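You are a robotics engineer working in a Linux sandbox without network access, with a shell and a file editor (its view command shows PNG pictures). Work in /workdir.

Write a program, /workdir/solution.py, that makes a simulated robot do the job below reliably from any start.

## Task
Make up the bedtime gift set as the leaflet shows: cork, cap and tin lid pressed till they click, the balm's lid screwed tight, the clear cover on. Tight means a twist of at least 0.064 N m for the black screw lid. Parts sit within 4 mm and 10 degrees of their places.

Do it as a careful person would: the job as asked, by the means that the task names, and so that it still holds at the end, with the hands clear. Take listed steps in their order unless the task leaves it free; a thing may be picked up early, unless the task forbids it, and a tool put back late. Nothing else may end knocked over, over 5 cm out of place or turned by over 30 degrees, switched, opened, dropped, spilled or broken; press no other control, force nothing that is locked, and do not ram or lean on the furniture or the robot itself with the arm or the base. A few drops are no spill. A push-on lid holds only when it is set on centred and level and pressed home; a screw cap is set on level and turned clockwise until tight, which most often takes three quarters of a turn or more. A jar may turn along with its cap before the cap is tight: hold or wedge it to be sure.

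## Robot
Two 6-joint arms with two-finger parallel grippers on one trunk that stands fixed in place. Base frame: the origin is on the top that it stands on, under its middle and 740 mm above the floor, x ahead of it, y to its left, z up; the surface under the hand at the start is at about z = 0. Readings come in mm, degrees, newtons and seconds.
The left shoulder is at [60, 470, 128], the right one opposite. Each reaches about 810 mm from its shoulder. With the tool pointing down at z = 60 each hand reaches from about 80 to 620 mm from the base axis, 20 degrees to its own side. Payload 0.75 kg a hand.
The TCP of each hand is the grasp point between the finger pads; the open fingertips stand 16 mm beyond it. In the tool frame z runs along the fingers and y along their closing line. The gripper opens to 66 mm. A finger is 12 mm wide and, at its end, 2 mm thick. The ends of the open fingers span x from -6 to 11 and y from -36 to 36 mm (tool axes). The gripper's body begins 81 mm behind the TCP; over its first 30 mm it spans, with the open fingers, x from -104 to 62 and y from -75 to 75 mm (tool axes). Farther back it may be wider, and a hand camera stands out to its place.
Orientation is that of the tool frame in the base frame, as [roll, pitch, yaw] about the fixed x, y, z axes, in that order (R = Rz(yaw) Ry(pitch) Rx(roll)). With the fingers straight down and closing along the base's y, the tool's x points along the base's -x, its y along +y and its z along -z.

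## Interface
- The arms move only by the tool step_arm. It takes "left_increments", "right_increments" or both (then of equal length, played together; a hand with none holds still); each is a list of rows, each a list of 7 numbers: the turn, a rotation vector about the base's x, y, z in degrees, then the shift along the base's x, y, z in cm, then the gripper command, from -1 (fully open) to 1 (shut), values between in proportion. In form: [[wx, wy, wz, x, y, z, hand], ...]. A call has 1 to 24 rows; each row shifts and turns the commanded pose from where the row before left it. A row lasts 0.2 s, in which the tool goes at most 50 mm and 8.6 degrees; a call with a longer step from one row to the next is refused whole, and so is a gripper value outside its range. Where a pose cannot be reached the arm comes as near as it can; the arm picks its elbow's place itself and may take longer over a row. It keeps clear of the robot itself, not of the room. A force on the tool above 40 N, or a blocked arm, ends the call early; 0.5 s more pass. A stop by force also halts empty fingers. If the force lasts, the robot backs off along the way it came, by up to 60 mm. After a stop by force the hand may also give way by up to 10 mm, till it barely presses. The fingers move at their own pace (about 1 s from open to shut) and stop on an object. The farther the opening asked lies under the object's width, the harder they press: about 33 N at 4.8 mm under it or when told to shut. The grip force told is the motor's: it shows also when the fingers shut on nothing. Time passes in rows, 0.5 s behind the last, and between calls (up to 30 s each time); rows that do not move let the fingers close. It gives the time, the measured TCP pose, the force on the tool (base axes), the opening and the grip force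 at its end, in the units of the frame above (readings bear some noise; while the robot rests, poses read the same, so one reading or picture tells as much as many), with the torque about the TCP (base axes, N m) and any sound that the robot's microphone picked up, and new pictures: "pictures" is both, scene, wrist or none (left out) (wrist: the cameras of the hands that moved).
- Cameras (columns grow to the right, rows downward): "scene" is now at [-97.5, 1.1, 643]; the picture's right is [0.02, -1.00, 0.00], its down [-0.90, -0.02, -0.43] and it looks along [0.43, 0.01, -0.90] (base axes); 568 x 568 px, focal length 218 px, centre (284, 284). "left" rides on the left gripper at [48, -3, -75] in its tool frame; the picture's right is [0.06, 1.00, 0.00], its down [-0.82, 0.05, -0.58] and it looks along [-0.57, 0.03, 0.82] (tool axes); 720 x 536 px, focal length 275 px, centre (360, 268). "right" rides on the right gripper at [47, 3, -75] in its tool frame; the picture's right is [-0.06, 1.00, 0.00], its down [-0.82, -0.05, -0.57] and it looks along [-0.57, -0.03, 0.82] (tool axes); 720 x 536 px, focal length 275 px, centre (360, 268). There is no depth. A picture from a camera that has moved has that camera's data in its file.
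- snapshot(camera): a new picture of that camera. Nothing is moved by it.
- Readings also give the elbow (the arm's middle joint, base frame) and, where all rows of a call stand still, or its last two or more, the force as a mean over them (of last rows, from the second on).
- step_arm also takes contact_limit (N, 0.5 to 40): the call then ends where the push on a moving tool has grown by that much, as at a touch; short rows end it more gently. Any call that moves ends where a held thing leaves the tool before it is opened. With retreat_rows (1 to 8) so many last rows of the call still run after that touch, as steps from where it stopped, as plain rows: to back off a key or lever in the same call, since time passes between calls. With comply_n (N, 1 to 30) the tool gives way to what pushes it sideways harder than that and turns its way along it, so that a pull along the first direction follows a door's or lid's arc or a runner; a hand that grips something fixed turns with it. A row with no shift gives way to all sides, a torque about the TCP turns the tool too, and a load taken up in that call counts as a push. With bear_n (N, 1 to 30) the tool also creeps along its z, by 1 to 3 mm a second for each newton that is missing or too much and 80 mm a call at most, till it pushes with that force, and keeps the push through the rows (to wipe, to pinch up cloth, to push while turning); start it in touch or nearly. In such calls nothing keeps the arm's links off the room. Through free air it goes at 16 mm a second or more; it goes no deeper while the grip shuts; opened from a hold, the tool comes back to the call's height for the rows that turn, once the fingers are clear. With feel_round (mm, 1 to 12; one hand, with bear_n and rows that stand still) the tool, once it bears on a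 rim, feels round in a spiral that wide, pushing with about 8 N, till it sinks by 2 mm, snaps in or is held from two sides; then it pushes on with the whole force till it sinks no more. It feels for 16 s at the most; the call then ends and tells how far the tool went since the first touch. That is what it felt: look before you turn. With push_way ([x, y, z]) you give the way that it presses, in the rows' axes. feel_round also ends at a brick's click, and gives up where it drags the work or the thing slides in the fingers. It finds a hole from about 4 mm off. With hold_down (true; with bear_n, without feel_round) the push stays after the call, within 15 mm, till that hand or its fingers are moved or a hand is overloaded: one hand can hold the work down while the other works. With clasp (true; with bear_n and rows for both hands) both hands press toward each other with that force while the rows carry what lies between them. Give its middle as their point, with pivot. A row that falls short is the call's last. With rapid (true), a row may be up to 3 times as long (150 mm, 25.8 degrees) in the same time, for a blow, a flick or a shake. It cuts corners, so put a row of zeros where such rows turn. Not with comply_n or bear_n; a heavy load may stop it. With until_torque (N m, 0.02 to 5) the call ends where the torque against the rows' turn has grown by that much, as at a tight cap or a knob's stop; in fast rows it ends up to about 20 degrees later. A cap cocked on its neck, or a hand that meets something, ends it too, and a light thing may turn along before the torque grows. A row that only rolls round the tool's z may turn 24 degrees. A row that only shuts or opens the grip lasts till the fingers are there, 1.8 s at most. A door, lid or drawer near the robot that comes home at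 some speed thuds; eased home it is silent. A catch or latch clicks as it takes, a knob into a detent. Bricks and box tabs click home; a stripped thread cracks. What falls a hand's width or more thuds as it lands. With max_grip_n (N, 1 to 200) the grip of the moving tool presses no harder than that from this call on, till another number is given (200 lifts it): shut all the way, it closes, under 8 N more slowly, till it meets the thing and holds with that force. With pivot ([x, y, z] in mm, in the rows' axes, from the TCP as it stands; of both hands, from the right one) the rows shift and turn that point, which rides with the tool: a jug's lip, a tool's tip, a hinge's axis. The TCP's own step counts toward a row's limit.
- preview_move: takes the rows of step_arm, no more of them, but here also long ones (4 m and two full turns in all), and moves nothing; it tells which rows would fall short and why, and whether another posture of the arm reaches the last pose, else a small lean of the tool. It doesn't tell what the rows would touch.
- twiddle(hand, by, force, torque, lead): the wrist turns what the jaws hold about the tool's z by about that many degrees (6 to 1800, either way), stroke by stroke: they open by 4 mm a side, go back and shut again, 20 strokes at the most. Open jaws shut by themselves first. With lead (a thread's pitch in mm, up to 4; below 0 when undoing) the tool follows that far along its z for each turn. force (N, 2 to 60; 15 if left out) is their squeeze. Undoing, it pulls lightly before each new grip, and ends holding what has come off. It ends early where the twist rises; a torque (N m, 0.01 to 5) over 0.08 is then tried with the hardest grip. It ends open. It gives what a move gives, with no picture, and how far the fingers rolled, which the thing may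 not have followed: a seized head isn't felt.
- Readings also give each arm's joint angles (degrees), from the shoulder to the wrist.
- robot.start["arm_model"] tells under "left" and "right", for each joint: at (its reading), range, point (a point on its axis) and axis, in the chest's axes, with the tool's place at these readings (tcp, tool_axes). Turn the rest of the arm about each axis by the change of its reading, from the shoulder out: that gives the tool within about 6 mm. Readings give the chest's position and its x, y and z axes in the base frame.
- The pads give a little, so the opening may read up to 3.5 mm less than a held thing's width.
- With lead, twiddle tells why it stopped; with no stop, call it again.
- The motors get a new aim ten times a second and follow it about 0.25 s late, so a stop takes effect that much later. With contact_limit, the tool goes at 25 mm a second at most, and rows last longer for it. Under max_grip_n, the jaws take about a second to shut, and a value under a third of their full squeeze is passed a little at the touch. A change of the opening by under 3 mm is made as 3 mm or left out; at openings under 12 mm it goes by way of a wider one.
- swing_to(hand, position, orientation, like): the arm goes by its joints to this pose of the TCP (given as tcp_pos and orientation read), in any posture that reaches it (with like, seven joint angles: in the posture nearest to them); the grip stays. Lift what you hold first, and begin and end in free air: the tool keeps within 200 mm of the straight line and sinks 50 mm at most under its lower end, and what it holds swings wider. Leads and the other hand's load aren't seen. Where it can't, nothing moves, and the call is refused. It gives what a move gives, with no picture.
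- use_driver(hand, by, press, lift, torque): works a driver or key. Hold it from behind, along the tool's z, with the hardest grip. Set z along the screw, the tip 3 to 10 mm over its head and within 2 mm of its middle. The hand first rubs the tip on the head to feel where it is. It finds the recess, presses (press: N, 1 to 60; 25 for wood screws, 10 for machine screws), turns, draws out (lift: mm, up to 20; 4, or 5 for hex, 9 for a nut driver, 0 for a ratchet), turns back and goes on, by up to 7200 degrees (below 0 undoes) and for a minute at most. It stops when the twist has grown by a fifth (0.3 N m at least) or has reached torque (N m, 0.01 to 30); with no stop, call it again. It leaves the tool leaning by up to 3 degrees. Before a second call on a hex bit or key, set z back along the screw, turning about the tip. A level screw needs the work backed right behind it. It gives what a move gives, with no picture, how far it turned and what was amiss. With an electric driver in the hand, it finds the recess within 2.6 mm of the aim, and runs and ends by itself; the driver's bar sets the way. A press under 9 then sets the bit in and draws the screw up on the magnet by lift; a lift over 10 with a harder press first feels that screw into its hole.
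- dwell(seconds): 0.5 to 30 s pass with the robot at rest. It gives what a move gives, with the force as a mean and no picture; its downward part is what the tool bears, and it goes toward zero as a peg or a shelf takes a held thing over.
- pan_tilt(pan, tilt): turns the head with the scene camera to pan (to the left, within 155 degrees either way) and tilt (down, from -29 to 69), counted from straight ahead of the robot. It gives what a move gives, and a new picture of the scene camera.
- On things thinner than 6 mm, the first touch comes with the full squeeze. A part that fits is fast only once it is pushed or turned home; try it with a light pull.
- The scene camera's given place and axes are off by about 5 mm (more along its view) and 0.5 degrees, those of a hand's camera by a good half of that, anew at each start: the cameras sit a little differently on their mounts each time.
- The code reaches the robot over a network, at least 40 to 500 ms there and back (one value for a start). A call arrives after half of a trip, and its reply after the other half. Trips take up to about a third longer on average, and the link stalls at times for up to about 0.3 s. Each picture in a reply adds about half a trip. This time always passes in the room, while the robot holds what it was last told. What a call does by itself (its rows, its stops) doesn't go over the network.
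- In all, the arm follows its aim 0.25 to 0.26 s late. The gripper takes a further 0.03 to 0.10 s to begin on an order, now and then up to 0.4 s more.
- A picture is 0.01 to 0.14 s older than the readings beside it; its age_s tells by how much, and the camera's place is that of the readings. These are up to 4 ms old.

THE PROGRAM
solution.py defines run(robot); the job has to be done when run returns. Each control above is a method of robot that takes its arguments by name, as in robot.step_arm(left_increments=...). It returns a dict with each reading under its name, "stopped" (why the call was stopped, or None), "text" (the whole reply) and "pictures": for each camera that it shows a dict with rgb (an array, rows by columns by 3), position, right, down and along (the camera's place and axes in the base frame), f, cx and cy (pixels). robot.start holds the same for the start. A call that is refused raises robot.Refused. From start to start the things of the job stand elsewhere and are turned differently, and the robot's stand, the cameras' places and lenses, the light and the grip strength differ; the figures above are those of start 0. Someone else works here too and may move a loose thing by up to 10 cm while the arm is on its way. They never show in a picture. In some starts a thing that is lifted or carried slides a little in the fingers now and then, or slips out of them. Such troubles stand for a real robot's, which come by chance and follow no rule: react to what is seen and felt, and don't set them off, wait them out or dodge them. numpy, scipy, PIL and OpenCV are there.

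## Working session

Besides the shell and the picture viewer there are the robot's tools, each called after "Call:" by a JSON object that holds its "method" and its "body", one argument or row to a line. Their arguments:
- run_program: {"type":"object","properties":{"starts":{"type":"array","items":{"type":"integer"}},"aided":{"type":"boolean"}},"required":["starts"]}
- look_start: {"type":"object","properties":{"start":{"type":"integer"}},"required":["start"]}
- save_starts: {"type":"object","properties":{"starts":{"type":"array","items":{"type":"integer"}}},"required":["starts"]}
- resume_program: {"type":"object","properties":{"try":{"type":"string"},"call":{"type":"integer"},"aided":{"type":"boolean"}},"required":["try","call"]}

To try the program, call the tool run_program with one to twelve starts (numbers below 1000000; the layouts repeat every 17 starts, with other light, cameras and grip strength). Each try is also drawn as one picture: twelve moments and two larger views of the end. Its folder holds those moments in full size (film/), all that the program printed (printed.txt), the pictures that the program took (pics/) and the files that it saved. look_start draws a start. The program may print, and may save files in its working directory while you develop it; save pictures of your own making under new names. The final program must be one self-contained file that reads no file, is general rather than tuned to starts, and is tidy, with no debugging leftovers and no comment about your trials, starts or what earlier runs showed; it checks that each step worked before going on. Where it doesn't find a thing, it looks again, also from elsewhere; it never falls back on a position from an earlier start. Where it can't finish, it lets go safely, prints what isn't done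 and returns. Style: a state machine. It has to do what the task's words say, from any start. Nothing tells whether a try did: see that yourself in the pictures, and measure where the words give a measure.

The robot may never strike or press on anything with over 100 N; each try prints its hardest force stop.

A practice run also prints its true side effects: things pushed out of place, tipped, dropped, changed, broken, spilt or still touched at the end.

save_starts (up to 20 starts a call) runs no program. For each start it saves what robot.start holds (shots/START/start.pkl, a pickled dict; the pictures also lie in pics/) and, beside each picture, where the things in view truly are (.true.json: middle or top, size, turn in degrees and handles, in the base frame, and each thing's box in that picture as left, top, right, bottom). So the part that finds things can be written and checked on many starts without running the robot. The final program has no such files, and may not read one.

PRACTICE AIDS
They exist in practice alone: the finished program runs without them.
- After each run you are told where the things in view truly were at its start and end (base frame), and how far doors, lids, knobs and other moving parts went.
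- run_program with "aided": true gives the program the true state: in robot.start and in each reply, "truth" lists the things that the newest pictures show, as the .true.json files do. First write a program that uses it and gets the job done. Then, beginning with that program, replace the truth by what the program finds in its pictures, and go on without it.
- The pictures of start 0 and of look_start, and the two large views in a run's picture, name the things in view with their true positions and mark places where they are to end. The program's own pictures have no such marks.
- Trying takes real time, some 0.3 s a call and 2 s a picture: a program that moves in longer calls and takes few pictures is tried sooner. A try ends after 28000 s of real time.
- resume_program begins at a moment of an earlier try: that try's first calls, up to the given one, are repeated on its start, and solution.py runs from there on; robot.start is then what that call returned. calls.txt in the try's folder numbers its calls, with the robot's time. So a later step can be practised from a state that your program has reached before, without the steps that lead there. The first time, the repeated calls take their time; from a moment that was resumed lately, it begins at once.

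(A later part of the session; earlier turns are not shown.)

```bash
cd /workdir && cat src/g_world.py src/h_plan.py dev/trace.py
```

```text
# ---------------------------------------------------------------- keeping track of the things

def on_plane(mm, degrees):
    return doubt((mm, mm, 0), (0, 0, degrees))


class World:
    def __init__(self, robot):
        self.robot = robot
        self.belief = Belief()
        self.arms = {side: Arm(robot, side, self.belief) for side in ("left", "right")}
        self.parts = {name: Part(name, shape) for name, shape in SHAPES.items()}

    def known(self):
        return [part for part in self.parts.values() if part.value is not None]

    def blockers(self, view, part):
        eye = view.camera.pose()
        others = self.known() + [arm.fingers for arm in self.arms.values()]
        return [(other.shape, inv(other.pose()) @ eye) for other in others if other is not part]

    def match(self, view, part, extra=0):
        pose, covariance = self.belief.guess(part, view.camera)
        return view.match(part.shape, pose, covariance + extra, self.blockers(view, part))

    def accept(self, view, part, match):
        temper = np.linalg.inv(np.eye(6) + match.information @ doubt(0.1, 0.1))
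        self.belief.observe(part, view.camera, match.pose, temper @ match.information, temper @ match.pull)

    def fit(self, view, part, *doubts):
        """Updates the part's pose from the view, allowing for the doubts if that fits better."""
        best, extra = self.match(view, part), 0
        for wider in doubts:
            match = self.match(view, part, wider)
            if match.support > best.support + 0.08:
                best, extra = match, wider
        good = best.support > 0.42 and best.count >= 15
        trace_fit(self, view, part, best, extra, good)  #D
        if good:
            self.belief.loosen(part, extra)
            self.accept(view, part, best)
        return good

    def terrain(self, *left_out):
        return Terrain([part for part in self.known() if part not in left_out])


class Terrain:
    """The height of whatever stands on the table, on a grid."""

    CELL, CORNER = 2.0, np.array([-200.0, -800.0])

    def __init__(self, parts):
        tops = [(apply(pose, solid.corners)) for part in parts for pose in [part.pose()]
                for solid in part.shape.bulk]
        self.maps = {0: np.zeros((800, 550), np.float32)}
        for corners in sorted(tops, key=lambda c: c[:, 2].max()):
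            outline = cv2.convexHull(np.int32((corners[:, :2] - self.CORNER) / self.CELL * 16))
            cv2.fillConvexPoly(self.maps[0], outline, float(corners[:, 2].max()), shift=4)

    def headroom(self, points, margin):
        """How far the points stay above everything within that margin of them."""
        if margin not in self.maps:
            cells = 2 * round(margin / self.CELL) + 1
            disc = cv2.getStructuringElement(cv2.MORPH_ELLIPSE, (cells, cells))
            self.maps[margin] = cv2.dilate(self.maps[0], disc)
        x, y = np.clip(np.round((points[:, :2] - self.CORNER) / self.CELL), 0, (549, 799)).astype(int).T
        return (points[:, 2] - self.maps[margin][y, x]).min()

    def room(self, points):
        """The widest of a few margins that the points keep; 0 if they keep none."""
        return max([0] + [m for m in (2, 4, 8, 12) if self.headroom(points, m) > min(m, 2)])


def between(a, b, count):
    return np.linspace(np.array(a, float), np.array(b, float), count)


@lru_cache(maxsize=None)
def hand_points(opening):
    """Points on the underside of a hand, in the tool frame."""
    rails = [between(a, b, 12) for a, b in (
        ((8, 0, 17), (20, 6, -45)), ((8, 2.3, 17), (20, 29, -45)),
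        ((-1, 0, 17), (-24, 6, -45)), ((-1, 2.3, 17), (-24, 29, -45)))]
    finger = np.vstack(rails + [[(x, y, -55) for x in (-25, 0, 22) for y in (15, 30, 40)]])
    finger = finger + (0, opening / 2, 0)
    body = [(x, y, -81) for x in np.linspace(-104, 62, 12) for y in np.linspace(-75, 75, 11)]
    camera = [(x, y, -70) for x in (37, 57) for y in (-12, 12)]
    return np.vstack([finger, finger * (1, -1, 1), body, camera])


# ---------------------------------------------------------------- choosing grips and ways

PAD = 3.0  # the middle of the finger pads, along the tool's x
ALL_ROUND = range(-180, 180, 15)
SQUARE = (0, 90, 180, -90)


class Fit:
    """Where a part belongs, and how it is held on its way there.

    It ends at place on its host, which it first meets entry mm above that. The fingers close on
    the point, depth mm beyond the TCP; widths gives the opening for each yaw that the hand may have.
    """

    def __init__(self, host, place, entry, point, widths, depth=10.0, force=20, spare=16):
        self.host, self.place, self.entry = host, shift(*place), entry
        self.point, self.widths, self.depth = point, widths, depth
        self.force, self.spare = force, spare


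def in_foam(name, height, widths):
    if not isinstance(widths, dict):
        widths = dict.fromkeys(ALL_ROUND, widths)
    return Fit("foam", (*HOLES[name], 0), FOAM_TOP, (0, 0, height), widths)


def on_top(host, place, entry, height, width):
    return Fit(host, (0, 0, place), entry, (0, 0, height), dict.fromkeys(ALL_ROUND, width), 12.5, 200)


FITS = {
    "foam": Fit("box", (0, 0, FLOOR), BOX_TOP - FLOOR, (32.7, 31.5, 10.5), {2.7: 26, -177.3: 26},
                force=12, spare=18),
    "salts jar": in_foam("salts jar", 36, 42),
    "mist bottle": in_foam("mist bottle", 48, 32),
    "candle tin": in_foam("candle tin", 32, 50),
    "tea caddy": in_foam("tea caddy", 40, {0: 28, 180: 28, 90: 40, -90: 40}),
    "balm jar": in_foam("balm jar", 31, dict.fromkeys(SQUARE, 36)),
    "green roll-on": in_foam("green roll-on", 52, 21.5),
    "purple roll-on": in_foam("purple roll-on", 52, 21.5),
    "tin lid": on_top("candle tin", 41.3, 6.7, 7.5, 52),
    "spray cap": on_top("mist bottle", 72.4, 10, 13, 25),
    "cork": on_top("salts jar", 56.2, 7.8, 14.5, 36),
    "screw lid": on_top("balm jar", 37.2, 7.3, 7.5, 34),
    "cover": Fit("box", (0, 0, FLOOR), BOX_TOP - FLOOR, (0, 0, 110.5), {90: 20, -90: 20},
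                 force=200, spare=20),
}


def raised(pose, height):
    return shift(0, 0, height) @ pose


def underside(shape):
    """Points that stand for the shape when it is carried over other things."""
    low, high = shape.corners.min(0), shape.corners.max(0)
    if shape.radius < 40:
        return shape.corners
    return np.array([(x, y, 0) for x in np.linspace(low[0], high[0], 9)
                     for y in np.linspace(low[1], high[1], 13)])


class Plan:
    """hold: the hand's pose on the part; spin: the part's yaw in its place."""

    def __init__(self, hold, spin, width):
        self.hold, self.spin, self.width = hold, spin, width


def plan_transfer(world, arm, part):
    fit = FITS[part.name]
    terrain = world.terrain(part)
    seat = world.parts[fit.host].pose() @ fit.place
    period = part.shape.period or 15
    options = []
    for yaw, width in fit.widths.items():
        for lean in (0,) if part.name == "screw lid" else (0, 7, 14, 21, 28, 35, -7, -14, -21, -28):
            pad = 1.5 if part.name == "screw lid" else PAD
            hold = upright(*fit.point, yaw) @ turn("y", -lean) @ DOWN @ shift(-pad, 0, -fit.depth)
            pick = part.pose() @ hold
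            at_pick = terrain.room(apply(pick, hand_points(min(width + fit.spare, WIDEST))))
            if not at_pick or arm.chain.stretch(raised(pick, 90)) > 0.985:
                continue
            for spin in wrap(np.arange(0, 360, period)):
                place = seat @ turn("z", spin) @ hold
                stretch = arm.chain.stretch(raised(place, fit.entry + 40))
                if stretch > 0.985:
                    continue
                at_place = terrain.room(apply(place, hand_points(width + 8)))
                if at_place:
                    labelled = fit.host == "foam"
                    cost = (abs(lean) / 7 + 12 / at_pick + 12 / at_place + 60 * max(0, stretch - 0.94)
                            + labelled * (5 * (spin != 0) + abs(spin) / 45))
                    options.append((cost + sum(0.7 * awkward(arm, p) for p in (pick, place)),
                                    pick, place, Plan(hold, spin, width)))
    for cost, pick, place, plan in sorted(options, key=lambda o: o[0])[:60]:
        if all(arm.solve(pose, margin=10) is not None for pose in (pick, place)):
            note("plan", part.name, "cost", cost, "yaw", yaw_of(pick @ DOWN), yaw_of(place @ DOWN), "lean", tilt_of(pick @ DOWN), "spin", plan.spin, "stretch", arm.chain.stretch(place))  #D
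            return plan
    raise Trouble(f"no grip on the {part.name} leaves room for the hand")


def awkward(arm, pose):
    """0 with the hand's camera on the side of the shoulder, 2 with it on the far side."""
    out = pose[:2, 3] - arm.chain.shoulder[:2]
    return 1 + pose[:2, 0] @ out / norm(out) / max(norm(pose[:2, 0]), 0.3)


def within_reach(arm, pose):
    """The pose, with the fingers leaning outward if the arm is too short otherwise."""
    out = np.r_[pose[:2, 3] - arm.chain.shoulder[:2], 0]
    lean = np.r_[0, 0, 0, np.cross(out, (0, 0, 1)) / norm(out) * np.radians(2)]
    for _ in range(25):
        if arm.chain.stretch(pose) < 0.988:
            break
        pose = nudge(pose, lean)
    return pose


def route(world, arm, goal):
    """Poses that lead up, over everything in the way and down to the goal."""
    start, end = arm.pose(), arm.solve(goal)
    if end is None:
        raise Trouble(f"the {arm.side} arm cannot reach where it has to go")
    first, last = (q + arm.joints.error_at(q) for q in (arm.q, end))
    way = gap(goal, start)
    turned = max(norm(way[3:]), abs((last - first)[[0, 5]] @ (1, -1)) if abs(last[5] - first[5]) > 2 else 0)
    count = int(max(norm(way[:2]) / 36, np.degrees(turned) / 7)) + 1
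    shares = np.array([0] + eased(count))
    poses = [frame(arm.chain.forward(first + (last - first) * s)[0][:3, :3], start[:3, 3] + way[:3] * s)
             for s in shares]
    points = hand_points(round(max(arm.width, arm.opening)))
    if arm.load:
        points = np.vstack([points, apply(arm.load.value, underside(arm.load.shape))])
    terrain = world.terrain(arm.load)
    needed = np.array([p[2, 3] + max(0, 16 - terrain.headroom(apply(p, points), 18)) for p in poses])
    heights = np.minimum(np.maximum.accumulate(needed), np.maximum.accumulate(needed[::-1])[::-1])
    heights = np.maximum(heights, np.maximum(np.r_[heights[0], heights[:-1]], np.r_[heights[1:], heights[-1]]) - 12)
    heights = np.max(heights[:, None] - 30 * np.abs(np.subtract.outer(*[np.arange(len(poses))] * 2)), axis=0)
    over = [within_reach(arm, raised(p, h - p[2, 3])) for p, h in zip(poses, heights)]
    up = arm.line(start, over[0], 22) if heights[0] > start[2, 3] + 2 else []
    down = arm.line(over[-1], goal, 22) if heights[-1] > goal[2, 3] + 2 else [goal]
    return up + over[1:] + down


# ---------------------------------------------------------------- DEV
import pickle, time
np.set_printoptions(precision=2, suppress=True, linewidth=200, sign=' ')
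DEV = dict(calls=0, t=0, shots={}, n=0)
TRUE = {'box':'purple gift box base','foam':'pink foam insert','salts jar':'bath salts jar','mist bottle':'pillow mist bottle','candle tin':'travel candle tin','purple roll-on':'purple roll-on oil','green roll-on':'green roll-on oil','balm jar':'square balm jar','tea caddy':'teal tea caddy','cork':'cork stopper','spray cap':'white spray cap','tin lid':'copper tin lid','screw lid':'black screw lid','cover':'clear gift cover','goods board':'gift goods board','packaging board':'gift packaging board','leaflet':'gift set leaflet'}


def note(*a):
    f = lambda x: f'{x:.2f}' if isinstance(x, (float, np.floating)) else str(x)
    with open('log.txt', 'a') as o:
        o.write(f"{DEV['calls']:3d} {DEV['t']:5.0f} " + ' '.join(map(f, a)) + '\n')


def deg6(d):
    return np.r_[d[:3], np.degrees(d[3:])]


def trace_fit(world, view, part, m, extra, good):
    pose = world.belief.guess(part, view.camera)[0]
    note(f"   fit {part.name} {'ok' if good else 'BAD'} s{m.support:.2f} n{m.count} u{m.surprise:.0f}", 'wide' if np.any(extra) else '', deg6(motion(m.pose, pose)))
    trace_draw(world, view, part, m.pose, good)


def trace_draw(world, view, part, pose, good):
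    if not hasattr(view, 'canvas'):
        view.canvas = cv2.resize((255 * (view.rgb / 255.) ** .75).astype(np.uint8)[..., ::-1], None, fx=2, fy=2, interpolation=cv2.INTER_CUBIC)
        DEV['n'] += 1
        view.file = f"v{DEV['calls']:03d}_{DEV['n'] % 10}.jpg"
    pts = view.lines(part.shape, pose, world.blockers(view, part))[0]
    for u in view.project(apply(pose, pts)) * 2 + .5:
        cv2.circle(view.canvas, tuple(np.int32(u * 16)), 16, (0, 255, 0) if good else (0, 0, 255), -1, cv2.LINE_AA, 4)
    cv2.imwrite(view.file, view.canvas, [cv2.IMWRITE_JPEG_QUALITY, 85])


class Spy:
    def __init__(s, robot):
        s.r = robot; s.start = robot.start; s.Refused = robot.Refused; s.truth = {}; s.see(robot.start)

    def see(s, r):
        for t in r.get('truth') or []:
            s.truth[t['name']] = t
        DEV['t'] = r.get('time_s', DEV['t'])

    def __getattr__(s, name):
        f = getattr(s.r, name)
        def g(*a, **k):
            r = f(*a, **k); DEV['calls'] += 1; s.see(r)
            with open('replies.pkl', 'ab') as o:
                pickle.dump((DEV['calls'], name, k, {q: v for q, v in r.items() if q != 'pictures'}), o)
            odd = {q: v for q, v in r.items() if v and not q.startswith(('left_', 'right_', 'chest', 'head')) and q not in ('pictures', 'text', 'truth', 'time_s', 'taken')}
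            if odd:
                note('!!', name, odd)
            return r
        return g

    def told(s, name):
        t = s.truth.get(TRUE[name])
        return t and (t['centre'], t['yaw'], t['tilt'], t['foot_top_z'])

    def pose(s, name):
        t = s.truth.get(TRUE[name])
        return t and upright(*t['centre'][:2], t['foot_top_z'][0], wrap(t['yaw'] + 90, 180)) @ shift(-96.5 * (name == 'leaflet'), 0, 0)


def checkpoint(job, tag=''):
    arms = list(job.world.arms.values()); keep = [job.world.robot] + [a.reply for a in arms]
    job.world.robot = None
    for a in arms:
        a.robot = None; a.reply = {k: v for k, v in a.reply.items() if k != 'pictures'}
    class P(pickle.Pickler):
        def reducer_override(self, o):
            return NotImplemented
        def persistent_id(self, o):
            if isinstance(o, type) and globals().get(o.__name__) is o: return 'class', o.__name__
            for n, sh in SHAPES.items():
                if o is sh: return 'shape', n
            if isinstance(o, Shape): return 'fingers', 66
    import copyreg, io
    b = io.BytesIO(); P(b, 1).dump((job, DEV['calls']))
    open(f"state{DEV['calls']:03d}.pkl", 'wb').write(b.getvalue())
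    job.world.robot = keep[0]
    for a, r in zip(arms, keep[1:]):
        a.robot = keep[0]; a.reply = r
    note('CHECKPOINT', tag)


def restore(data, robot):
    import io
    class U(pickle.Unpickler):
        def persistent_load(self, p):
            return globals()[p[1]] if p[0] == 'class' else SHAPES[p[1]] if p[0] == 'shape' else fingers(66)
    job, DEV['calls'] = U(io.BytesIO(data)).load()
    job.world.robot = robot
    for a in job.world.arms.values():
        a.robot = robot; a.fingers.shape = fingers(round(a.width))
    return job
```

```bash
cd /workdir && cat dev/exp1.py; cat tmp/fake.txt | tail -40; ls runs/009_start0 | head -30
```

```text
class Job:
    def __init__(self, robot):
        self.world = World(robot)

    def seed(self):
        w = self.world
        for n, p in w.parts.items():
            T = w.robot.pose(n)
            if T is not None and p.value is None:
                w.belief.put(p, None, T, doubt((2, 2, .2), (.05, .05, 1)))

    def travel(self, arm, goal, look=True):
        if arm.follow(route(self.world, arm, goal), look):
            raise Trouble('stopped on the way')

    def pick(self, arm, part):
        w, fit = self.world, FITS[part.name]
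        self.plan = plan = plan_transfer(w, arm, part)
        arm.opening = min(plan.width + fit.spare, WIDEST)
        over = part.shape.height - fit.point[2] + 7 + 25
        for attempt in range(3):
            self.travel(arm, raised(part.pose() @ plan.hold, over + 20 * attempt))
            v = arm.view()
            w.fit(v, w.parts['goods board' if arm.side == 'right' else 'foam'])
            if w.fit(v, part, on_plane(5, 5)):
                break
            note('truth', w.robot.told(part.name)); w.belief.put(part, None, w.robot.pose(part.name), doubt((3, 3, .2), (.05, .05, 2)))
        goal = lambda: part.pose() @ plan.hold
        arm.go(goal(), 12, look=True)
        w.fit(arm.view(), part)
        for k in range(3):
            e = gap(goal(), arm.pose()); note('grip err', deg6(e))
            if norm(e[:3]) < 1.2: break
            arm.correct(e)
        before = arm.pose()
        w.belief.hand_over(part, arm.hand)
        arm.set_fingers(0, look=True, max_grip_n=fit.force)
        for k in range(4):
            width = arm.width
            if k and abs(width - last) < .3: break
            last = width; arm.set_fingers(0, look=True)
        note('closed', arm.width, 'of', plan.width, 'force', arm.reply[arm.side + '_gripper_force'], 'hand moved', deg6(motion(arm.pose(), before)))
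        if abs(arm.width - plan.width) > 8:
            w.belief.hand_over(part, None); arm.set_fingers(66); raise Trouble('missed')
        A = adjoint(inv(part.value) @ shift(PAD, 0, fit.depth))
        w.belief.loosen(part, A @ doubt((.6, 2, .6), (1.5, 1.5, 3 * bool(part.shape.period))) @ A.T)
        arm.load = part
        w.fit(arm.view(), part)
        note('in hand vs plan', deg6(motion(inv(part.value), plan.hold)))
        arm.go(raised(arm.pose(), 30), 8, look=True)
        w.belief.loosen(part, A @ doubt(.3, 1) @ A.T)
        w.fit(arm.view(), part, A @ doubt(3, 6) @ A.T)
        note('in hand vs plan', deg6(motion(inv(part.value), plan.hold)), 'width', arm.width, w.robot.told(part.name))

    def seat(self, part):
        fit = FITS[part.name]
        return self.world.parts[fit.host].pose() @ fit.place @ turn('z', self.plan.spin)

    def hand_goal(self, part, h):
        return raised(self.seat(part), h) @ inv(part.value)

    def off(self, part):
        return deg6(gap(part.pose(), self.seat(part)))

    def look(self, arm, part):
        w, v = self.world, arm.view()
        host = w.parts[FITS[part.name].host]; chain = []
        while isinstance(host, Part):
            chain.insert(0, host); host = host.parent
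        for p in chain:
            w.fit(v, p, *([on_plane(6, 3)] if p.name == 'box' else []))
        if arm.load:
            A = adjoint(inv(part.value) @ shift(PAD, 0, 10))
            w.belief.loosen(part, A @ doubt(.1, .2) @ A.T)
            w.fit(v, part, A @ doubt(3, 6) @ A.T)

    def press(self, arm, q, point, force, **kw):
        T, J = arm.joints.forward()
        torque = J.T @ np.r_[0, 0, -force, np.cross(point - T[:3, 3], (0, 0, -force))]
        aim = q + arm.bias + torque / STIFFNESS + PLAY * np.tanh(torque / STIFFNESS / PLAY)
        return arm.play([arm.aim + (aim - arm.aim) * s for s in (.33, .67, 1)], 2, **kw)

    def place(self, arm, part):
        w, fit = self.world, FITS[part.name]; host = w.parts[fit.host]; side = arm.side
        self.travel(arm, within_reach(arm, self.hand_goal(part, fit.entry + 30)))
        self.look(arm, part)
        arm.go(self.hand_goal(part, fit.entry + 5), 7, look=True)
        self.look(arm, part)
        for k in range(6):
            o = self.off(part); note('hover', o)
            if norm(o[:2]) < .5 and o[2] < fit.entry + 6.5 and (not part.shape.period or abs(o[5]) < (.3 if part.shape.radius > 50 else 1)): break
            e = gap(self.hand_goal(part, min(o[2], fit.entry + 4)), arm.pose())
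            arm.correct(e)
        arm.follow([self.hand_goal(part, h) for h in np.linspace(o[2], fit.entry - 5, 7)[1:]], look=True, free=False)
        o = self.off(part); note('entered?', o, 'entry', fit.entry, arm.reply[side + '_force'])
        self.look(arm, part); o = self.off(part); note('seen', o)
        if o[2] > fit.entry - 2.5 and fit.entry > 15:
            arm.follow([self.hand_goal(part, h) for h in np.linspace(fit.entry - 5, fit.entry - 14, 5)[1:]], look=True, free=False)
            o = self.off(part); note('harder', o); self.look(arm, part); o = self.off(part); note('seen', o)
        if o[2] > fit.entry - 2.5 and fit.entry > 15:
            r = w.robot.step_arm(**{side + '_increments': [[0, 0, 0, 0, 0, 0, 1]] * 3}, bear_n=8, feel_round=4, push_way=[0, 0, -1], pictures='wrist')
            arm.read(r); note('FEEL', r['text'][:330].replace('\n', ' | ')); note('felt', self.off(part)); self.look(arm, part); o = self.off(part); note('seen', o)
            arm.command, arm.aim = arm.reading, arm.q
        arm.follow([self.hand_goal(part, h) for h in np.linspace(o[2], -5, 8)[1:]], look=True, free=False)
        note('down', self.off(part), arm.reply[side + '_force']); self.look(arm, part); note('seen', self.off(part), w.robot.told(part.name))
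        if fit.entry < 15 and part.name != 'screw lid':
            q = arm.q.copy()
            for force in (5, 10, 16, 22, 28, 34):
                stop = self.press(arm, q, part.pose()[:3, 3], force, look=True)
                note('press', force, self.off(part), arm.reply[side + '_force'], w.robot.told(part.name))
                if stop or 'click' in arm.reply['text']: note(arm.reply['text'][:200].replace('\n', ' | ')); break
            self.press(arm, arm.q.copy(), part.pose()[:3, 3], 0, look=True)
            note('eased', self.off(part)); self.look(arm, part); note('seen', self.off(part))
        if part.name == 'screw lid':
            for k in range(2):
                r = w.robot.twiddle(hand=side, by=540, force=20, torque=.1, lead=2)
                arm.read(r); note('TWIDDLE', r['text'][:500].replace('\n', ' | '), self.off(part))
                if 'rose' in r['text'] or 'tight' in r['text']: break
            arm.command, arm.aim = arm.reading, arm.q
        w.belief.hand_over(part, host); arm.load = None
        arm.set_fingers(self.plan.width + 10); arm.set_fingers(self.plan.width + 10)
        w.belief.put(part, host, fit.place @ turn('z', self.plan.spin), doubt((.6, .6, .5), (1, 1, 1.5)))
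        w.belief.loosen(w.parts['box'], on_plane(1, .5))
        arm.go(within_reach(arm, raised(arm.pose(), part.shape.height - fit.point[2] + 35)), 12, look=True)
        self.look(arm, part); w.fit(arm.view(), part, doubt((2, 2, 10), (5, 5, 3)))
        note('RESULT', part.name, self.off(part), w.robot.told(part.name), 'box', w.robot.told('box'))


def park(job, arm):
    s = 1 if arm.side == 'left' else -1
    job.travel(arm, upright(330, 400 * s, 260, -15 * s) @ DOWN); job.seed()


def run(robot):
    robot = Spy(robot); job = Job(robot); w = job.world; L, R = w.arms['left'], w.arms['right']
    job.seed()
    for a in (L, R):
        v = a.view(); w.fit(v, a.fingers); w.fit(v, w.parts['box'])
    v = R.view()
    for n in ('goods board', 'tin lid', 'balm jar'):
        if w.parts[n].value is not None: w.fit(v, w.parts[n])
    park(job, R); v = R.view(); w.fit(v, w.parts['goods board'])
    job.travel(L, within_reach(L, upright(*w.parts['box'].pose()[:2, 3] + (0, 40), 170, -60) @ DOWN)); w.fit(L.view(), w.parts['box']); job.seed()
    last = L
    for name in ['foam', 'salts jar', 'mist bottle', 'candle tin', 'tin lid', 'spray cap', 'cork', 'tea caddy', 'balm jar', 'screw lid', 'green roll-on', 'purple roll-on', 'cover']:
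        arm = L if name in ('foam', 'cover') else R
        if arm is not last: park(job, last)
        last = arm; job.seed(); checkpoint(job, name)
        try:
            job.pick(arm, w.parts[name]); checkpoint(job, 'held')
            job.place(arm, w.parts[name])
        except Trouble as e:
            note('TROUBLE', name, e); print('trouble', name, e); return
        if name == STOP: break
    park(job, last)


STOP = 'cover'
1 sim 406 cpu 9 calls 184
2 sim 397 cpu 11 calls 184
3 sim 396 cpu 11 calls 184
4 sim 407 cpu 9 calls 184
5 sim 401 cpu 11 calls 184
6 sim 402 cpu 13 calls 184
7 sim 400 cpu 11 calls 184
8 sim 400 cpu 12 calls 184
9 sim 398 cpu 11 calls 184
10 sim 405 cpu 11 calls 184
11 sim 397 cpu 14 calls 184
12 sim 402 cpu 10 calls 184
13 sim 411 cpu 9 calls 184
14 sim 398 cpu 14 calls 184
15 sim 401 cpu 11 calls 184
16 sim 401 cpu 13 calls 184
calls.txt
film
film.png
log.txt
pics
printed.txt
replies.pkl
solution.py
state002.pkl
state012.pkl
state026.pkl
state034.pkl
state047.pkl
state055.pkl
state066.pkl
state074.pkl
state087.pkl
state095.pkl
state111.pkl
state119.pkl
state131.pkl
v000_1.jpg
v000_2.jpg
v000_3.jpg
v001_4.jpg
v002_5.jpg
v003_6.jpg
v004_7.jpg
v011_8.jpg
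v012_9.jpg
```

```bash
cd /workdir && cut -c1-230 runs/009_start0/log.txt | grep -v "fit \(goods\|box\|foam\) .*ok" | head -210
```

```text
  0     0    fit fingers ok s0.90 n52 u1  [-0.07 -1.87 -0.31  0.14  0.06  0.15]
  0     0    fit fingers ok s0.97 n52 u9  [-3.64 -0.87  2.31 -0.59  0.15  0.1 ]
  0     0    fit tin lid ok s0.82 n19 u0  [ 0.4  -0.46 -0.21 -0.05 -0.04 -0.1 ]
  0     0    fit balm jar ok s0.87 n77 u3  [ 0.84 -0.02  0.01 -0.22 -0.34  0.12]
  1     3 !! step_arm {"right joints allow a turn about the tool's z of": [170.0, -170.0]}
  2     6 !! step_arm {"left joints allow a turn about the tool's z of": [170.0, -170.0]}
  2     6 CHECKPOINT foam
  2     6 plan foam cost 5.75 yaw -15.30 10.70 lean 7.00 spin 0.00 stretch 0.95
  3    11 !! step_arm {"left joints allow a turn about the tool's z of": [170.0, -180.0]}
  4    13 !! step_arm {"left joints allow a turn about the tool's z of": [170.0, -180.0]}
  4    13 grip err [ 6.45 -3.14 -3.37  0.15 -0.36  1.36]
  5    15 !! step_arm {"left joints allow a turn about the tool's z of": [170.0, -170.0]}
  5    15 grip err [ 5.05 -0.57  2.55 -0.03 -0.65  0.22]
  6    16 !! step_arm {"left joints allow a turn about the tool's z of": [170.0, -170.0]}
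  6    16 grip err [ 0.59 -0.09  0.91 -0.21  0.04  0.28]
  7    18 !! step_arm {"left joints allow a turn about the tool's z of": [170.0, -170.0]}
  8    20 !! step_arm {"left joints allow a turn about the tool's z of": [170.0, -170.0]}
  9    21 !! step_arm {"left joints allow a turn about the tool's z of": [170.0, -170.0]}
 10    23 !! step_arm {"left joints allow a turn about the tool's z of": [170.0, -170.0]}
 11    24 !! step_arm {"left joints allow a turn about the tool's z of": [170.0, -170.0]}
 11    24 closed 18.60 of 26 force 9.50 hand moved [-2.6  -0.18 -0.02  0.17 -0.19 -0.31]
 11    24 in hand vs plan [ 0.55 -1.63 -0.53 -2.28  2.35 -2.59]
 12    26 !! step_arm {"left joints allow a turn about the tool's z of": [170.0, -170.0]}
 12    26    fit foam BAD s0.24 n67 u3  [ 0.63  0.08 -1.03  0.68 -0.6   0.64]
 12    26 in hand vs plan [ 0.55 -1.63 -0.53 -2.28  2.35 -2.59] width 17.10 ([249.0, 386.0, 62.0], -110.0, 2, [49.0, 75.0])
 12    26 CHECKPOINT held
 13    32 !! step_arm {"left joints allow a turn about the tool's z of": [250.0, -90.0]}
 13    32    fit box BAD s0.00 n0 u0  [ 0.  0.  0.  0.  0.  0.]
 13    32    fit foam BAD s0.34 n67 u5 wide [ -1.11   1.28   6.04 -12.72  -0.11  -2.92]
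 14    34 !! step_arm {"left joints allow a turn about the tool's z of": [250.0, -100.0]}
 14    34    fit box BAD s0.00 n0 u0  [ 0.  0.  0.  0.  0.  0.]
 14    34    fit foam BAD s0.37 n66 u31  [-0.63 -0.89  2.71 -5.42  0.59 -0.56]
 14    34 hover [-3.55  1.25 16.12  1.11 -1.06  0.07]
 15    36 !! step_arm {"left joints allow a turn about the tool's z of": [250.0, -100.0]}
 15    36 hover [ 0.68  0.64 15.79  0.22 -0.13  0.08]
 16    37 !! step_arm {"left joints allow a turn about the tool's z of": [250.0, -100.0]}
 16    37 hover [ 0.32 -0.54 15.86 -0.27  0.29  0.04]
 17    38 !! step_arm {"left joints allow a turn about the tool's z of": [250.0, -100.0]}
 17    38 hover [ 2.09 -0.19 13.94 -0.09 -0.08  0.26]
 18    40 !! step_arm {"left joints allow a turn about the tool's z of": [250.0, -100.0]}
 18    40 hover [ 1.79  0.39 12.61  0.02 -0.16  0.38]
 19    41 !! step_arm {"left joints allow a turn about the tool's z of": [240.0, -100.0]}
 19    41 hover [-1.01  0.34 12.39  0.16  0.15 -0.41]
 20    42 !! step_arm {"left joints allow a turn about the tool's z of": [250.0, -100.0]}
 21    44 !! step_arm {"left joints allow a turn about the tool's z of": [250.0, -100.0]}
 21    44 entered? [ 0.47  4.38  6.38  0.97 -0.4  -0.1 ] entry 28.00 [-1.0, 1.2, -7.3]
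 21    44    fit box BAD s0.00 n0 u0  [ 0.  0.  0.  0.  0.  0.]
 21    44    fit foam BAD s0.30 n58 u3  [-0.12 -0.19  0.11  0.28  1.05 -0.12]
 21    44 seen [ 0.47  4.38  6.38  0.97 -0.4  -0.1 ]
 22    47 !! step_arm {"left joints allow a turn about the tool's z of": [250.0, -100.0]}
 22    47 down [-0.22  2.11 -1.05 -0.57 -0.9  -0.76] [0.7, -2.0, 20.2]
 22    47    fit foam BAD s0.27 n56 u14  [ 2.21 -2.14 -0.48 -1.5  -1.93  2.85]
 22    47 seen [-1.6   2.42 -2.53 -0.53 -0.26 -1.28] ([299.0, -69.0, 16.0], -86.0, 0, [5.0, 26.0])
 23    49 !! step_arm {"left joints allow a turn about the tool's z of": [250.0, -100.0]}
 24    50 !! step_arm {"left joints allow a turn about the tool's z of": [250.0, -100.0]}
 25    52 !! step_arm {"left joints allow a turn about the tool's z of": [250.0, -100.0]}
 25    52 RESULT foam [ 1.77 -1.77 -0.57  0.36  0.57  0.73] ([306.0, -77.0, 16.0], -79.0, 0, [6.0, 26.0]) box ([307.0, -77.0, 17.0], -79.0, 0, [0.0, 34.0])
 26    58 !! step_arm {"left joints allow a turn about the tool's z of": [170.0, -170.0]}
 26    58 CHECKPOINT salts jar
 26    58 plan salts jar cost 2.58 yaw 21.00 39.90 lean 0.00 spin 0.00 stretch 0.91
 27    61 !! step_arm {"right joints allow a turn about the tool's z of": [190.0, -150.0]}
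 27    61    fit salts jar ok s0.93 n192 u1  [ 0.99 -0.11  0.13  0.01  0.09 -0.03]
 28    64 !! step_arm {"right joints allow a turn about the tool's z of": [190.0, -150.0]}
 28    64    fit salts jar ok s0.81 n299 u1  [ 0.23  0.06 -0.09  0.13  0.01 -0.04]
 28    64 grip err [ 2.78 -0.57  0.76 -0.25 -0.59 -0.2 ]
 29    66 !! step_arm {"right joints allow a turn about the tool's z of": [190.0, -150.0]}
 29    66 grip err [ 1.27 -0.74  1.63 -0.23 -0.14 -0.03]
 30    67 !! step_arm {"right joints allow a turn about the tool's z of": [190.0, -150.0]}
 30    67 grip err [ 0.52  0.83  1.48  0.12  0.03  0.47]
 31    68 !! step_arm {"right joints allow a turn about the tool's z of": [190.0, -150.0]}
 32    70 !! step_arm {"right joints allow a turn about the tool's z of": [190.0, -150.0]}
 33    71 !! step_arm {"right joints allow a turn about the tool's z of": [190.0, -150.0]}
 33    71 closed 40.90 of 42 force 18.80 hand moved [-0.02  0.29 -0.5   0.01  0.2  -0.19]
 33    71    fit salts jar ok s0.82 n298 u0  [-0.68  0.78  0.12 -0.04  0.03  0.06]
 33    71 in hand vs plan [ 0.81 -0.18  1.59  0.11  0.17  0.23]
 34    74 !! step_arm {"right joints allow a turn about the tool's z of": [190.0, -150.0]}
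 34    74    fit salts jar ok s0.81 n298 u0  [ 0.01 -0.03  0.01 -0.02 -0.02  0.17]
 34    74 in hand vs plan [ 0.8  -0.18  1.6   0.08  0.18  0.4 ] width 40.90 ([412.0, -456.0, 81.0], -99.0, 1, [48.0, 113.0])
 34    74 CHECKPOINT held
 35    79 !! step_arm {"right joints allow a turn about the tool's z of": [150.0, -190.0]}
 35    79    fit foam BAD s0.40 n113 u37  [ 0.23  1.66 -1.95 -0.62 -0.79 -0.49]
 35    79    fit salts jar ok s0.81 n298 u0  [-0.05 -0.02 -0.01 -0.02  0.04  0.14]
 36    81 !! step_arm {"right joints allow a turn about the tool's z of": [150.0, -190.0]}
 36    81    fit foam BAD s0.37 n78 u40  [ 1.43  2.59 -3.44 -0.56 -0.78 -0.52]
 36    81    fit salts jar ok s0.81 n298 u0  [-0.03  0.06  0.    0.06  0.02  0.07]
 36    81 hover [ 1.79 -1.82 19.88 -0.32 -0.01  0.09]
 37    82 !! step_arm {"right joints allow a turn about the tool's z of": [150.0, -190.0]}
 37    82 hover [ 1.74 -1.77 20.18 -0.25  0.05  0.09]
 38    84 !! step_arm {"right joints allow a turn about the tool's z of": [150.0, -190.0]}
 38    84 hover [ 0.82  1.25 18.92  0.45 -0.26  0.23]
 39    85 !! step_arm {"right joints allow a turn about the tool's z of": [150.0, -190.0]}
 39    85 hover [-1.88 -0.19 19.58  0.06  0.17 -0.19]
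 40    86 !! step_arm {"right joints allow a turn about the tool's z of": [150.0, -190.0]}
 40    86 hover [-1.31 -0.15 21.49 -0.02  0.1  -0.2 ]
 41    87 !! step_arm {"right joints allow a turn about the tool's z of": [150.0, -190.0]}
 41    87 hover [ 0.01 -0.58 22.12 -0.05 -0.18  0.21]
 42    88 !! step_arm {"right joints allow a turn about the tool's z of": [150.0, -190.0]}
 43    91 !! step_arm {"right joints allow a turn about the tool's z of": [150.0, -190.0]}
 43    91 entered? [-0.94  0.09 13.2   0.12  0.09 -0.13] entry 20.00 [2.2, 3.9, 3.8]
 43    91    fit salts jar ok s0.77 n256 u2  [ 0.11 -0.08  0.09 -0.17 -0.17  0.01]
 43    91 seen [-1.17 -1.27 15.    0.15  0.79  0.18]
 44    94 !! step_arm {"right joints allow a turn about the tool's z of": [150.0, -190.0]}
 44    94 down [ 1.76 -0.68 -0.16 -0.19 -0.61  0.23] [3.9, 6.2, 16.8]
 44    94    fit salts jar ok s0.74 n244 u17  [-0.2  -0.03  0.24  0.22  0.7  -0.08]
 44    94 seen [ 1.39 -0.59  0.05 -0.11 -0.22  0.26] ([326.0, -8.0, 38.0], -79.0, 0, [6.0, 70.0])
 45    96 !! step_arm {"right joints allow a turn about the tool's z of": [150.0, -190.0]}
 46    98 !! step_arm {"right joints allow a turn about the tool's z of": [150.0, -190.0]}
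 47   100 !! step_arm {"right joints allow a turn about the tool's z of": [150.0, -190.0]}
 47   100    fit salts jar ok s0.93 n147 u1  [ 0.47 -0.23  0.37  0.31  0.22  0.12]
 47   100 RESULT salts jar [ 0.47 -0.13  0.32  0.25  0.27  0.13] ([326.0, -8.0, 38.0], -79.0, 0, [6.0, 70.0]) box ([307.0, -78.0, 17.0], -79.0, 0, [0.0, 34.0])
 47   100 CHECKPOINT mist bottle
 47   100 plan mist bottle cost 2.05 yaw 36.00 55.40 lean 0.00 spin 0.00 stretch 0.84
 48   106 !! step_arm {"right joints allow a turn about the tool's z of": [190.0, -150.0]}
 48   106    fit mist bottle ok s0.58 n111 u1  [ 1.82  0.1  -0.13 -0.01  0.02 -0.1 ]
 49   109 !! step_arm {"right joints allow a turn about the tool's z of": [190.0, -150.0]}
 49   109    fit mist bottle ok s0.66 n202 u6  [ 0.55  0.57 -0.92  0.09 -0.09 -0.11]
 49   109 grip err [-0.74 -0.55  1.26  0.25  0.01 -1.27]
 50   110 !! step_arm {"right joints allow a turn about the tool's z of": [190.0, -150.0]}
 50   110 grip err [-0.16 -0.26  1.98  0.32 -0.11  0.14]
 51   112 !! step_arm {"right joints allow a turn about the tool's z of": [190.0, -150.0]}
 51   112 grip err [ 0.45 -0.63  2.83  0.15 -0.38  0.04]
 52   113 !! step_arm {"right joints allow a turn about the tool's z of": [190.0, -150.0]}
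 53   115 !! step_arm {"right joints allow a turn about the tool's z of": [190.0, -150.0]}
 54   116 !! step_arm {"right joints allow a turn about the tool's z of": [190.0, -150.0]}
 54   116 closed 31.00 of 32 force 18.80 hand moved [ 1.05 -0.77  0.04 -0.19  0.02 -0.2 ]
 54   116    fit mist bottle ok s0.63 n207 u1  [-0.36  0.7   0.41 -0.17 -0.55  0.13]
 54   116 in hand vs plan [ 0.21 -0.43  3.35 -0.7   0.67  0.17]
 55   118 !! step_arm {"right joints allow a turn about the tool's z of": [190.0, -150.0]}
 55   118    fit mist bottle ok s0.60 n206 u0  [ 0.11  0.09 -0.01  0.04 -0.07  0.12]
 55   118 in hand vs plan [ 0.27 -0.44  3.34 -0.73  0.75  0.29] width 31.00 ([425.0, -373.0, 92.0], -100.0, 1, [47.0, 137.0])
 55   118 CHECKPOINT held
 56   122 !! step_arm {"right joints allow a turn about the tool's z of": [170.0, -170.0]}
 56   122    fit foam BAD s0.37 n157 u15  [-0.41 -0.3   0.48  0.36  0.21 -0.03]
 56   122    fit mist bottle ok s0.62 n207 u0  [-0.11 -0.07 -0.03 -0.06  0.09  0.16]
 57   125 !! step_arm {"right joints allow a turn about the tool's z of": [170.0, -170.0]}
 57   125    fit foam BAD s0.38 n128 u16  [-0.36 -0.22  0.55  0.35  0.29  0.01]
 57   125    fit mist bottle ok s0.63 n204 u1  [-0.15 -0.11 -0.02 -0.08  0.11  0.16]
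 57   125 hover [-0.66 -2.32 18.36 -0.54  0.05  0.22]
 58   127 !! step_arm {"right joints allow a turn about the tool's z of": [170.0, -170.0]}
 58   127 hover [-0.33 -2.79 17.74 -0.49  0.14  0.32]
 59   128 !! step_arm {"right joints allow a turn about the tool's z of": [170.0, -170.0]}
 59   128 hover [ 0.68 -1.75 17.14 -0.27 -0.11 -0.06]
 60   129 !! step_arm {"right joints allow a turn about the tool's z of": [170.0, -170.0]}
 60   129 hover [ 0.3  -1.39 17.13 -0.22 -0.03 -0.16]
 61   130 !! step_arm {"right joints allow a turn about the tool's z of": [170.0, -170.0]}
 61   130 hover [-0.21  0.4  17.1   0.2   0.06 -0.26]
 62   132 !! step_arm {"right joints allow a turn about the tool's z of": [170.0, -170.0]}
 62   132 entered? [ 1.67 -2.55 13.95 -0.39 -0.27  0.27] entry 20.00 [1.3, 3.6, 4.6]
 62   132    fit mist bottle ok s0.63 n173 u1  [-0.1  -0.05 -0.06  0.01  0.07  0.18]
 62   132 seen [ 0.32 -1.96 13.43 -0.47 -0.74  0.18]
 63   135 !! step_arm {"right joints allow a turn about the tool's z of": [170.0, -170.0]}
 63   135 down [ 0.45 -1.41  0.76 -0.04 -0.05  0.23] [0.5, 1.8, 16.3]
 63   135    fit mist bottle ok s0.60 n162 u1  [-0.07 -0.13  0.07 -0.15  0.08  0.11]
 63   135 seen [ 0.22 -1.58  0.86 -0.1  -0.17  0.36] ([343.0, -71.0, 51.0], -80.0, 1, [6.0, 96.0])
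 64   138 !! step_arm {"right joints allow a turn about the tool's z of": [170.0, -170.0]}
 65   139 !! step_arm {"right joints allow a turn about the tool's z of": [170.0, -170.0]}
 66   142 !! step_arm {"right joints allow a turn about the tool's z of": [170.0, -170.0]}
 66   142    fit mist bottle ok s0.72 n82 u1 wide [-0.37 -1.39 -3.67 -1.34  0.74 -0.48]
 66   142 RESULT mist bottle [-0.13 -1.42 -3.68 -1.46  0.47 -0.47] ([343.0, -71.0, 51.0], -80.0, 0, [6.0, 96.0]) box ([309.0, -78.0, 17.0], -79.0, 0, [0.0, 34.0])
 66   142 CHECKPOINT candle tin
 66   142 plan candle tin cost 5.18 yaw -54.00 -34.12 lean 0.00 spin 0.00 stretch 0.76
 67   148 !! step_arm {"right joints allow a turn about the tool's z of": [90.0, -250.0]}
 67   148    fit candle tin ok s0.59 n234 u3  [ 1.63  0.14 -0.41  0.04  0.17 -0.15]
 68   151 !! step_arm {"right joints allow a turn about the tool's z of": [90.0, -250.0]}
 68   151    fit candle tin ok s0.66 n320 u4  [ 0.24  0.13 -0.07  0.25  0.08 -0.08]
 68   151 grip err [ 2.7  -0.63  1.74  1.05 -0.37 -0.57]
 69   152 !! step_arm {"right joints allow a turn about the tool's z of": [90.0, -250.0]}
 69   152 grip err [ 0.4   0.28  3.31 -0.06 -0.1  -0.07]
 70   153 !! step_arm {"right joints allow a turn about the tool's z of": [90.0, -250.0]}
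 70   153 grip err [ 1.38  1.12  3.13  0.04 -0.39  0.03]
 71   155 !! step_arm {"right joints allow a turn about the tool's z of": [90.0, -250.0]}
 72   156 !! step_arm {"right joints allow a turn about the tool's z of": [90.0, -250.0]}
 73   158 !! step_arm {"right joints allow a turn about the tool's z of": [90.0, -250.0]}
 73   158 closed 48.70 of 50 force 18.20 hand moved [-0.17  0.61 -0.42 -0.1  -0.1   0.  ]
 73   158    fit candle tin ok s0.66 n320 u1  [-1.51 -1.18 -0.28  0.21  0.09 -0.1 ]
 73   158 in hand vs plan [-0.61  0.03  2.07  0.73  0.07 -0.16]
 74   160 !! step_arm {"right joints allow a turn about the tool's z of": [90.0, -250.0]}
 74   160    fit candle tin ok s0.69 n320 u0  [-0.03  0.01  0.    0.01  0.03 -0.17]
 74   160 in hand vs plan [-0.62  0.04  2.07  0.71  0.04 -0.33] width 48.70 ([434.0, -294.0, 71.0], -100.0, 1, [46.0, 95.0])
 74   160 CHECKPOINT held
 75   164 !! step_arm {"right joints allow a turn about the tool's z of": [90.0, -250.0]}
 75   164    fit candle tin ok s0.67 n320 u0  [-0.    0.01  0.04 -0.    0.   -0.02]
 76   166 !! step_arm {"right joints allow a turn about the tool's z of": [90.0, -250.0]}
 76   166    fit candle tin ok s0.67 n320 u0  [-0.    0.03  0.02  0.02  0.01 -0.09]
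 76   166 hover [-1.34 -2.66 22.86 -0.07  0.35 -0.39]
 77   168 !! step_arm {"right joints allow a turn about the tool's z of": [90.0, -250.0]}
 77   168 hover [-1.78 -3.36 19.24 -0.45  0.71 -0.07]
 78   169 !! step_arm {"right joints allow a turn about the tool's z of": [90.0, -250.0]}
 78   169 hover [ 1.43  1.04 18.29  0.23 -0.29  0.02]
 79   170 !! step_arm {"right joints allow a turn about the tool's z of": [90.0, -250.0]}
 79   170 hover [ 1.33  1.04 18.19  0.23 -0.29  0.02]
 80   172 !! step_arm {"right joints allow a turn about the tool's z of": [90.0, -250.0]}
 80   172 hover [ 0.37  0.72 17.49  0.07 -0.18  0.03]
 81   173 !! step_arm {"right joints allow a turn about the tool's z of": [90.0, -250.0]}
 81   173 hover [-1.64 -0.52 17.45 -0.2   0.34 -0.06]
 82   174 !! step_arm {"right joints allow a turn about the tool's z of": [90.0, -250.0]}
 83   176 !! step_arm {"right joints allow a turn about the tool's z of": [90.0, -250.0]}
 83   176 entered? [-0.11  0.2  13.47  0.22  0.09  0.05] entry 20.00 [0.8, 1.7, 4.4]
 83   176    fit foam BAD s0.41 n57 u3  [-0.17 -0.12  0.08 -0.05 -0.07 -0.01]
 83   176    fit candle tin ok s0.61 n303 u5  [-0.02 -0.15  0.17 -0.35  0.2   0.02]
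 83   176 seen [-0.27 -0.1  13.73 -0.14  0.19  0.04]
 84   179 !! step_arm {"right joints allow a turn about the tool's z of": [90.0, -250.0]}
 84   179 down [ 0.53  0.57 -0.25  0.22 -0.21 -0.18] [2.9, 2.1, 17.5]
 84   179    fit candle tin ok s0.66 n293 u0 wide [ 0.    0.09  0.95  0.17 -0.21 -0.21]
 84   179 seen [ 0.81  0.78  0.65  0.46 -0.35 -0.44] ([352.0, -134.0, 30.0], -79.0, 0, [6.0, 54.0])
 85   182 !! step_arm {"right joints allow a turn about the tool's z of": [90.0, -250.0]}
 86   183 !! step_arm {"right joints allow a turn about the tool's z of": [90.0, -250.0]}
 87   185 !! step_arm {"right joints allow a turn about the tool's z of": [90.0, -250.0]}
 87   185    fit candle tin ok s0.62 n189 u2  [-0.14  0.34 -0.16 -0.12  1.17  0.18]
 87   185 RESULT candle tin [-0.2   0.29 -0.14 -0.34  1.09  0.19] ([352.0, -133.0, 30.0], -79.0, 0, [6.0, 54.0]) box ([309.0, -77.0, 17.0], -79.0, 0, [0.0, 34.0])
```

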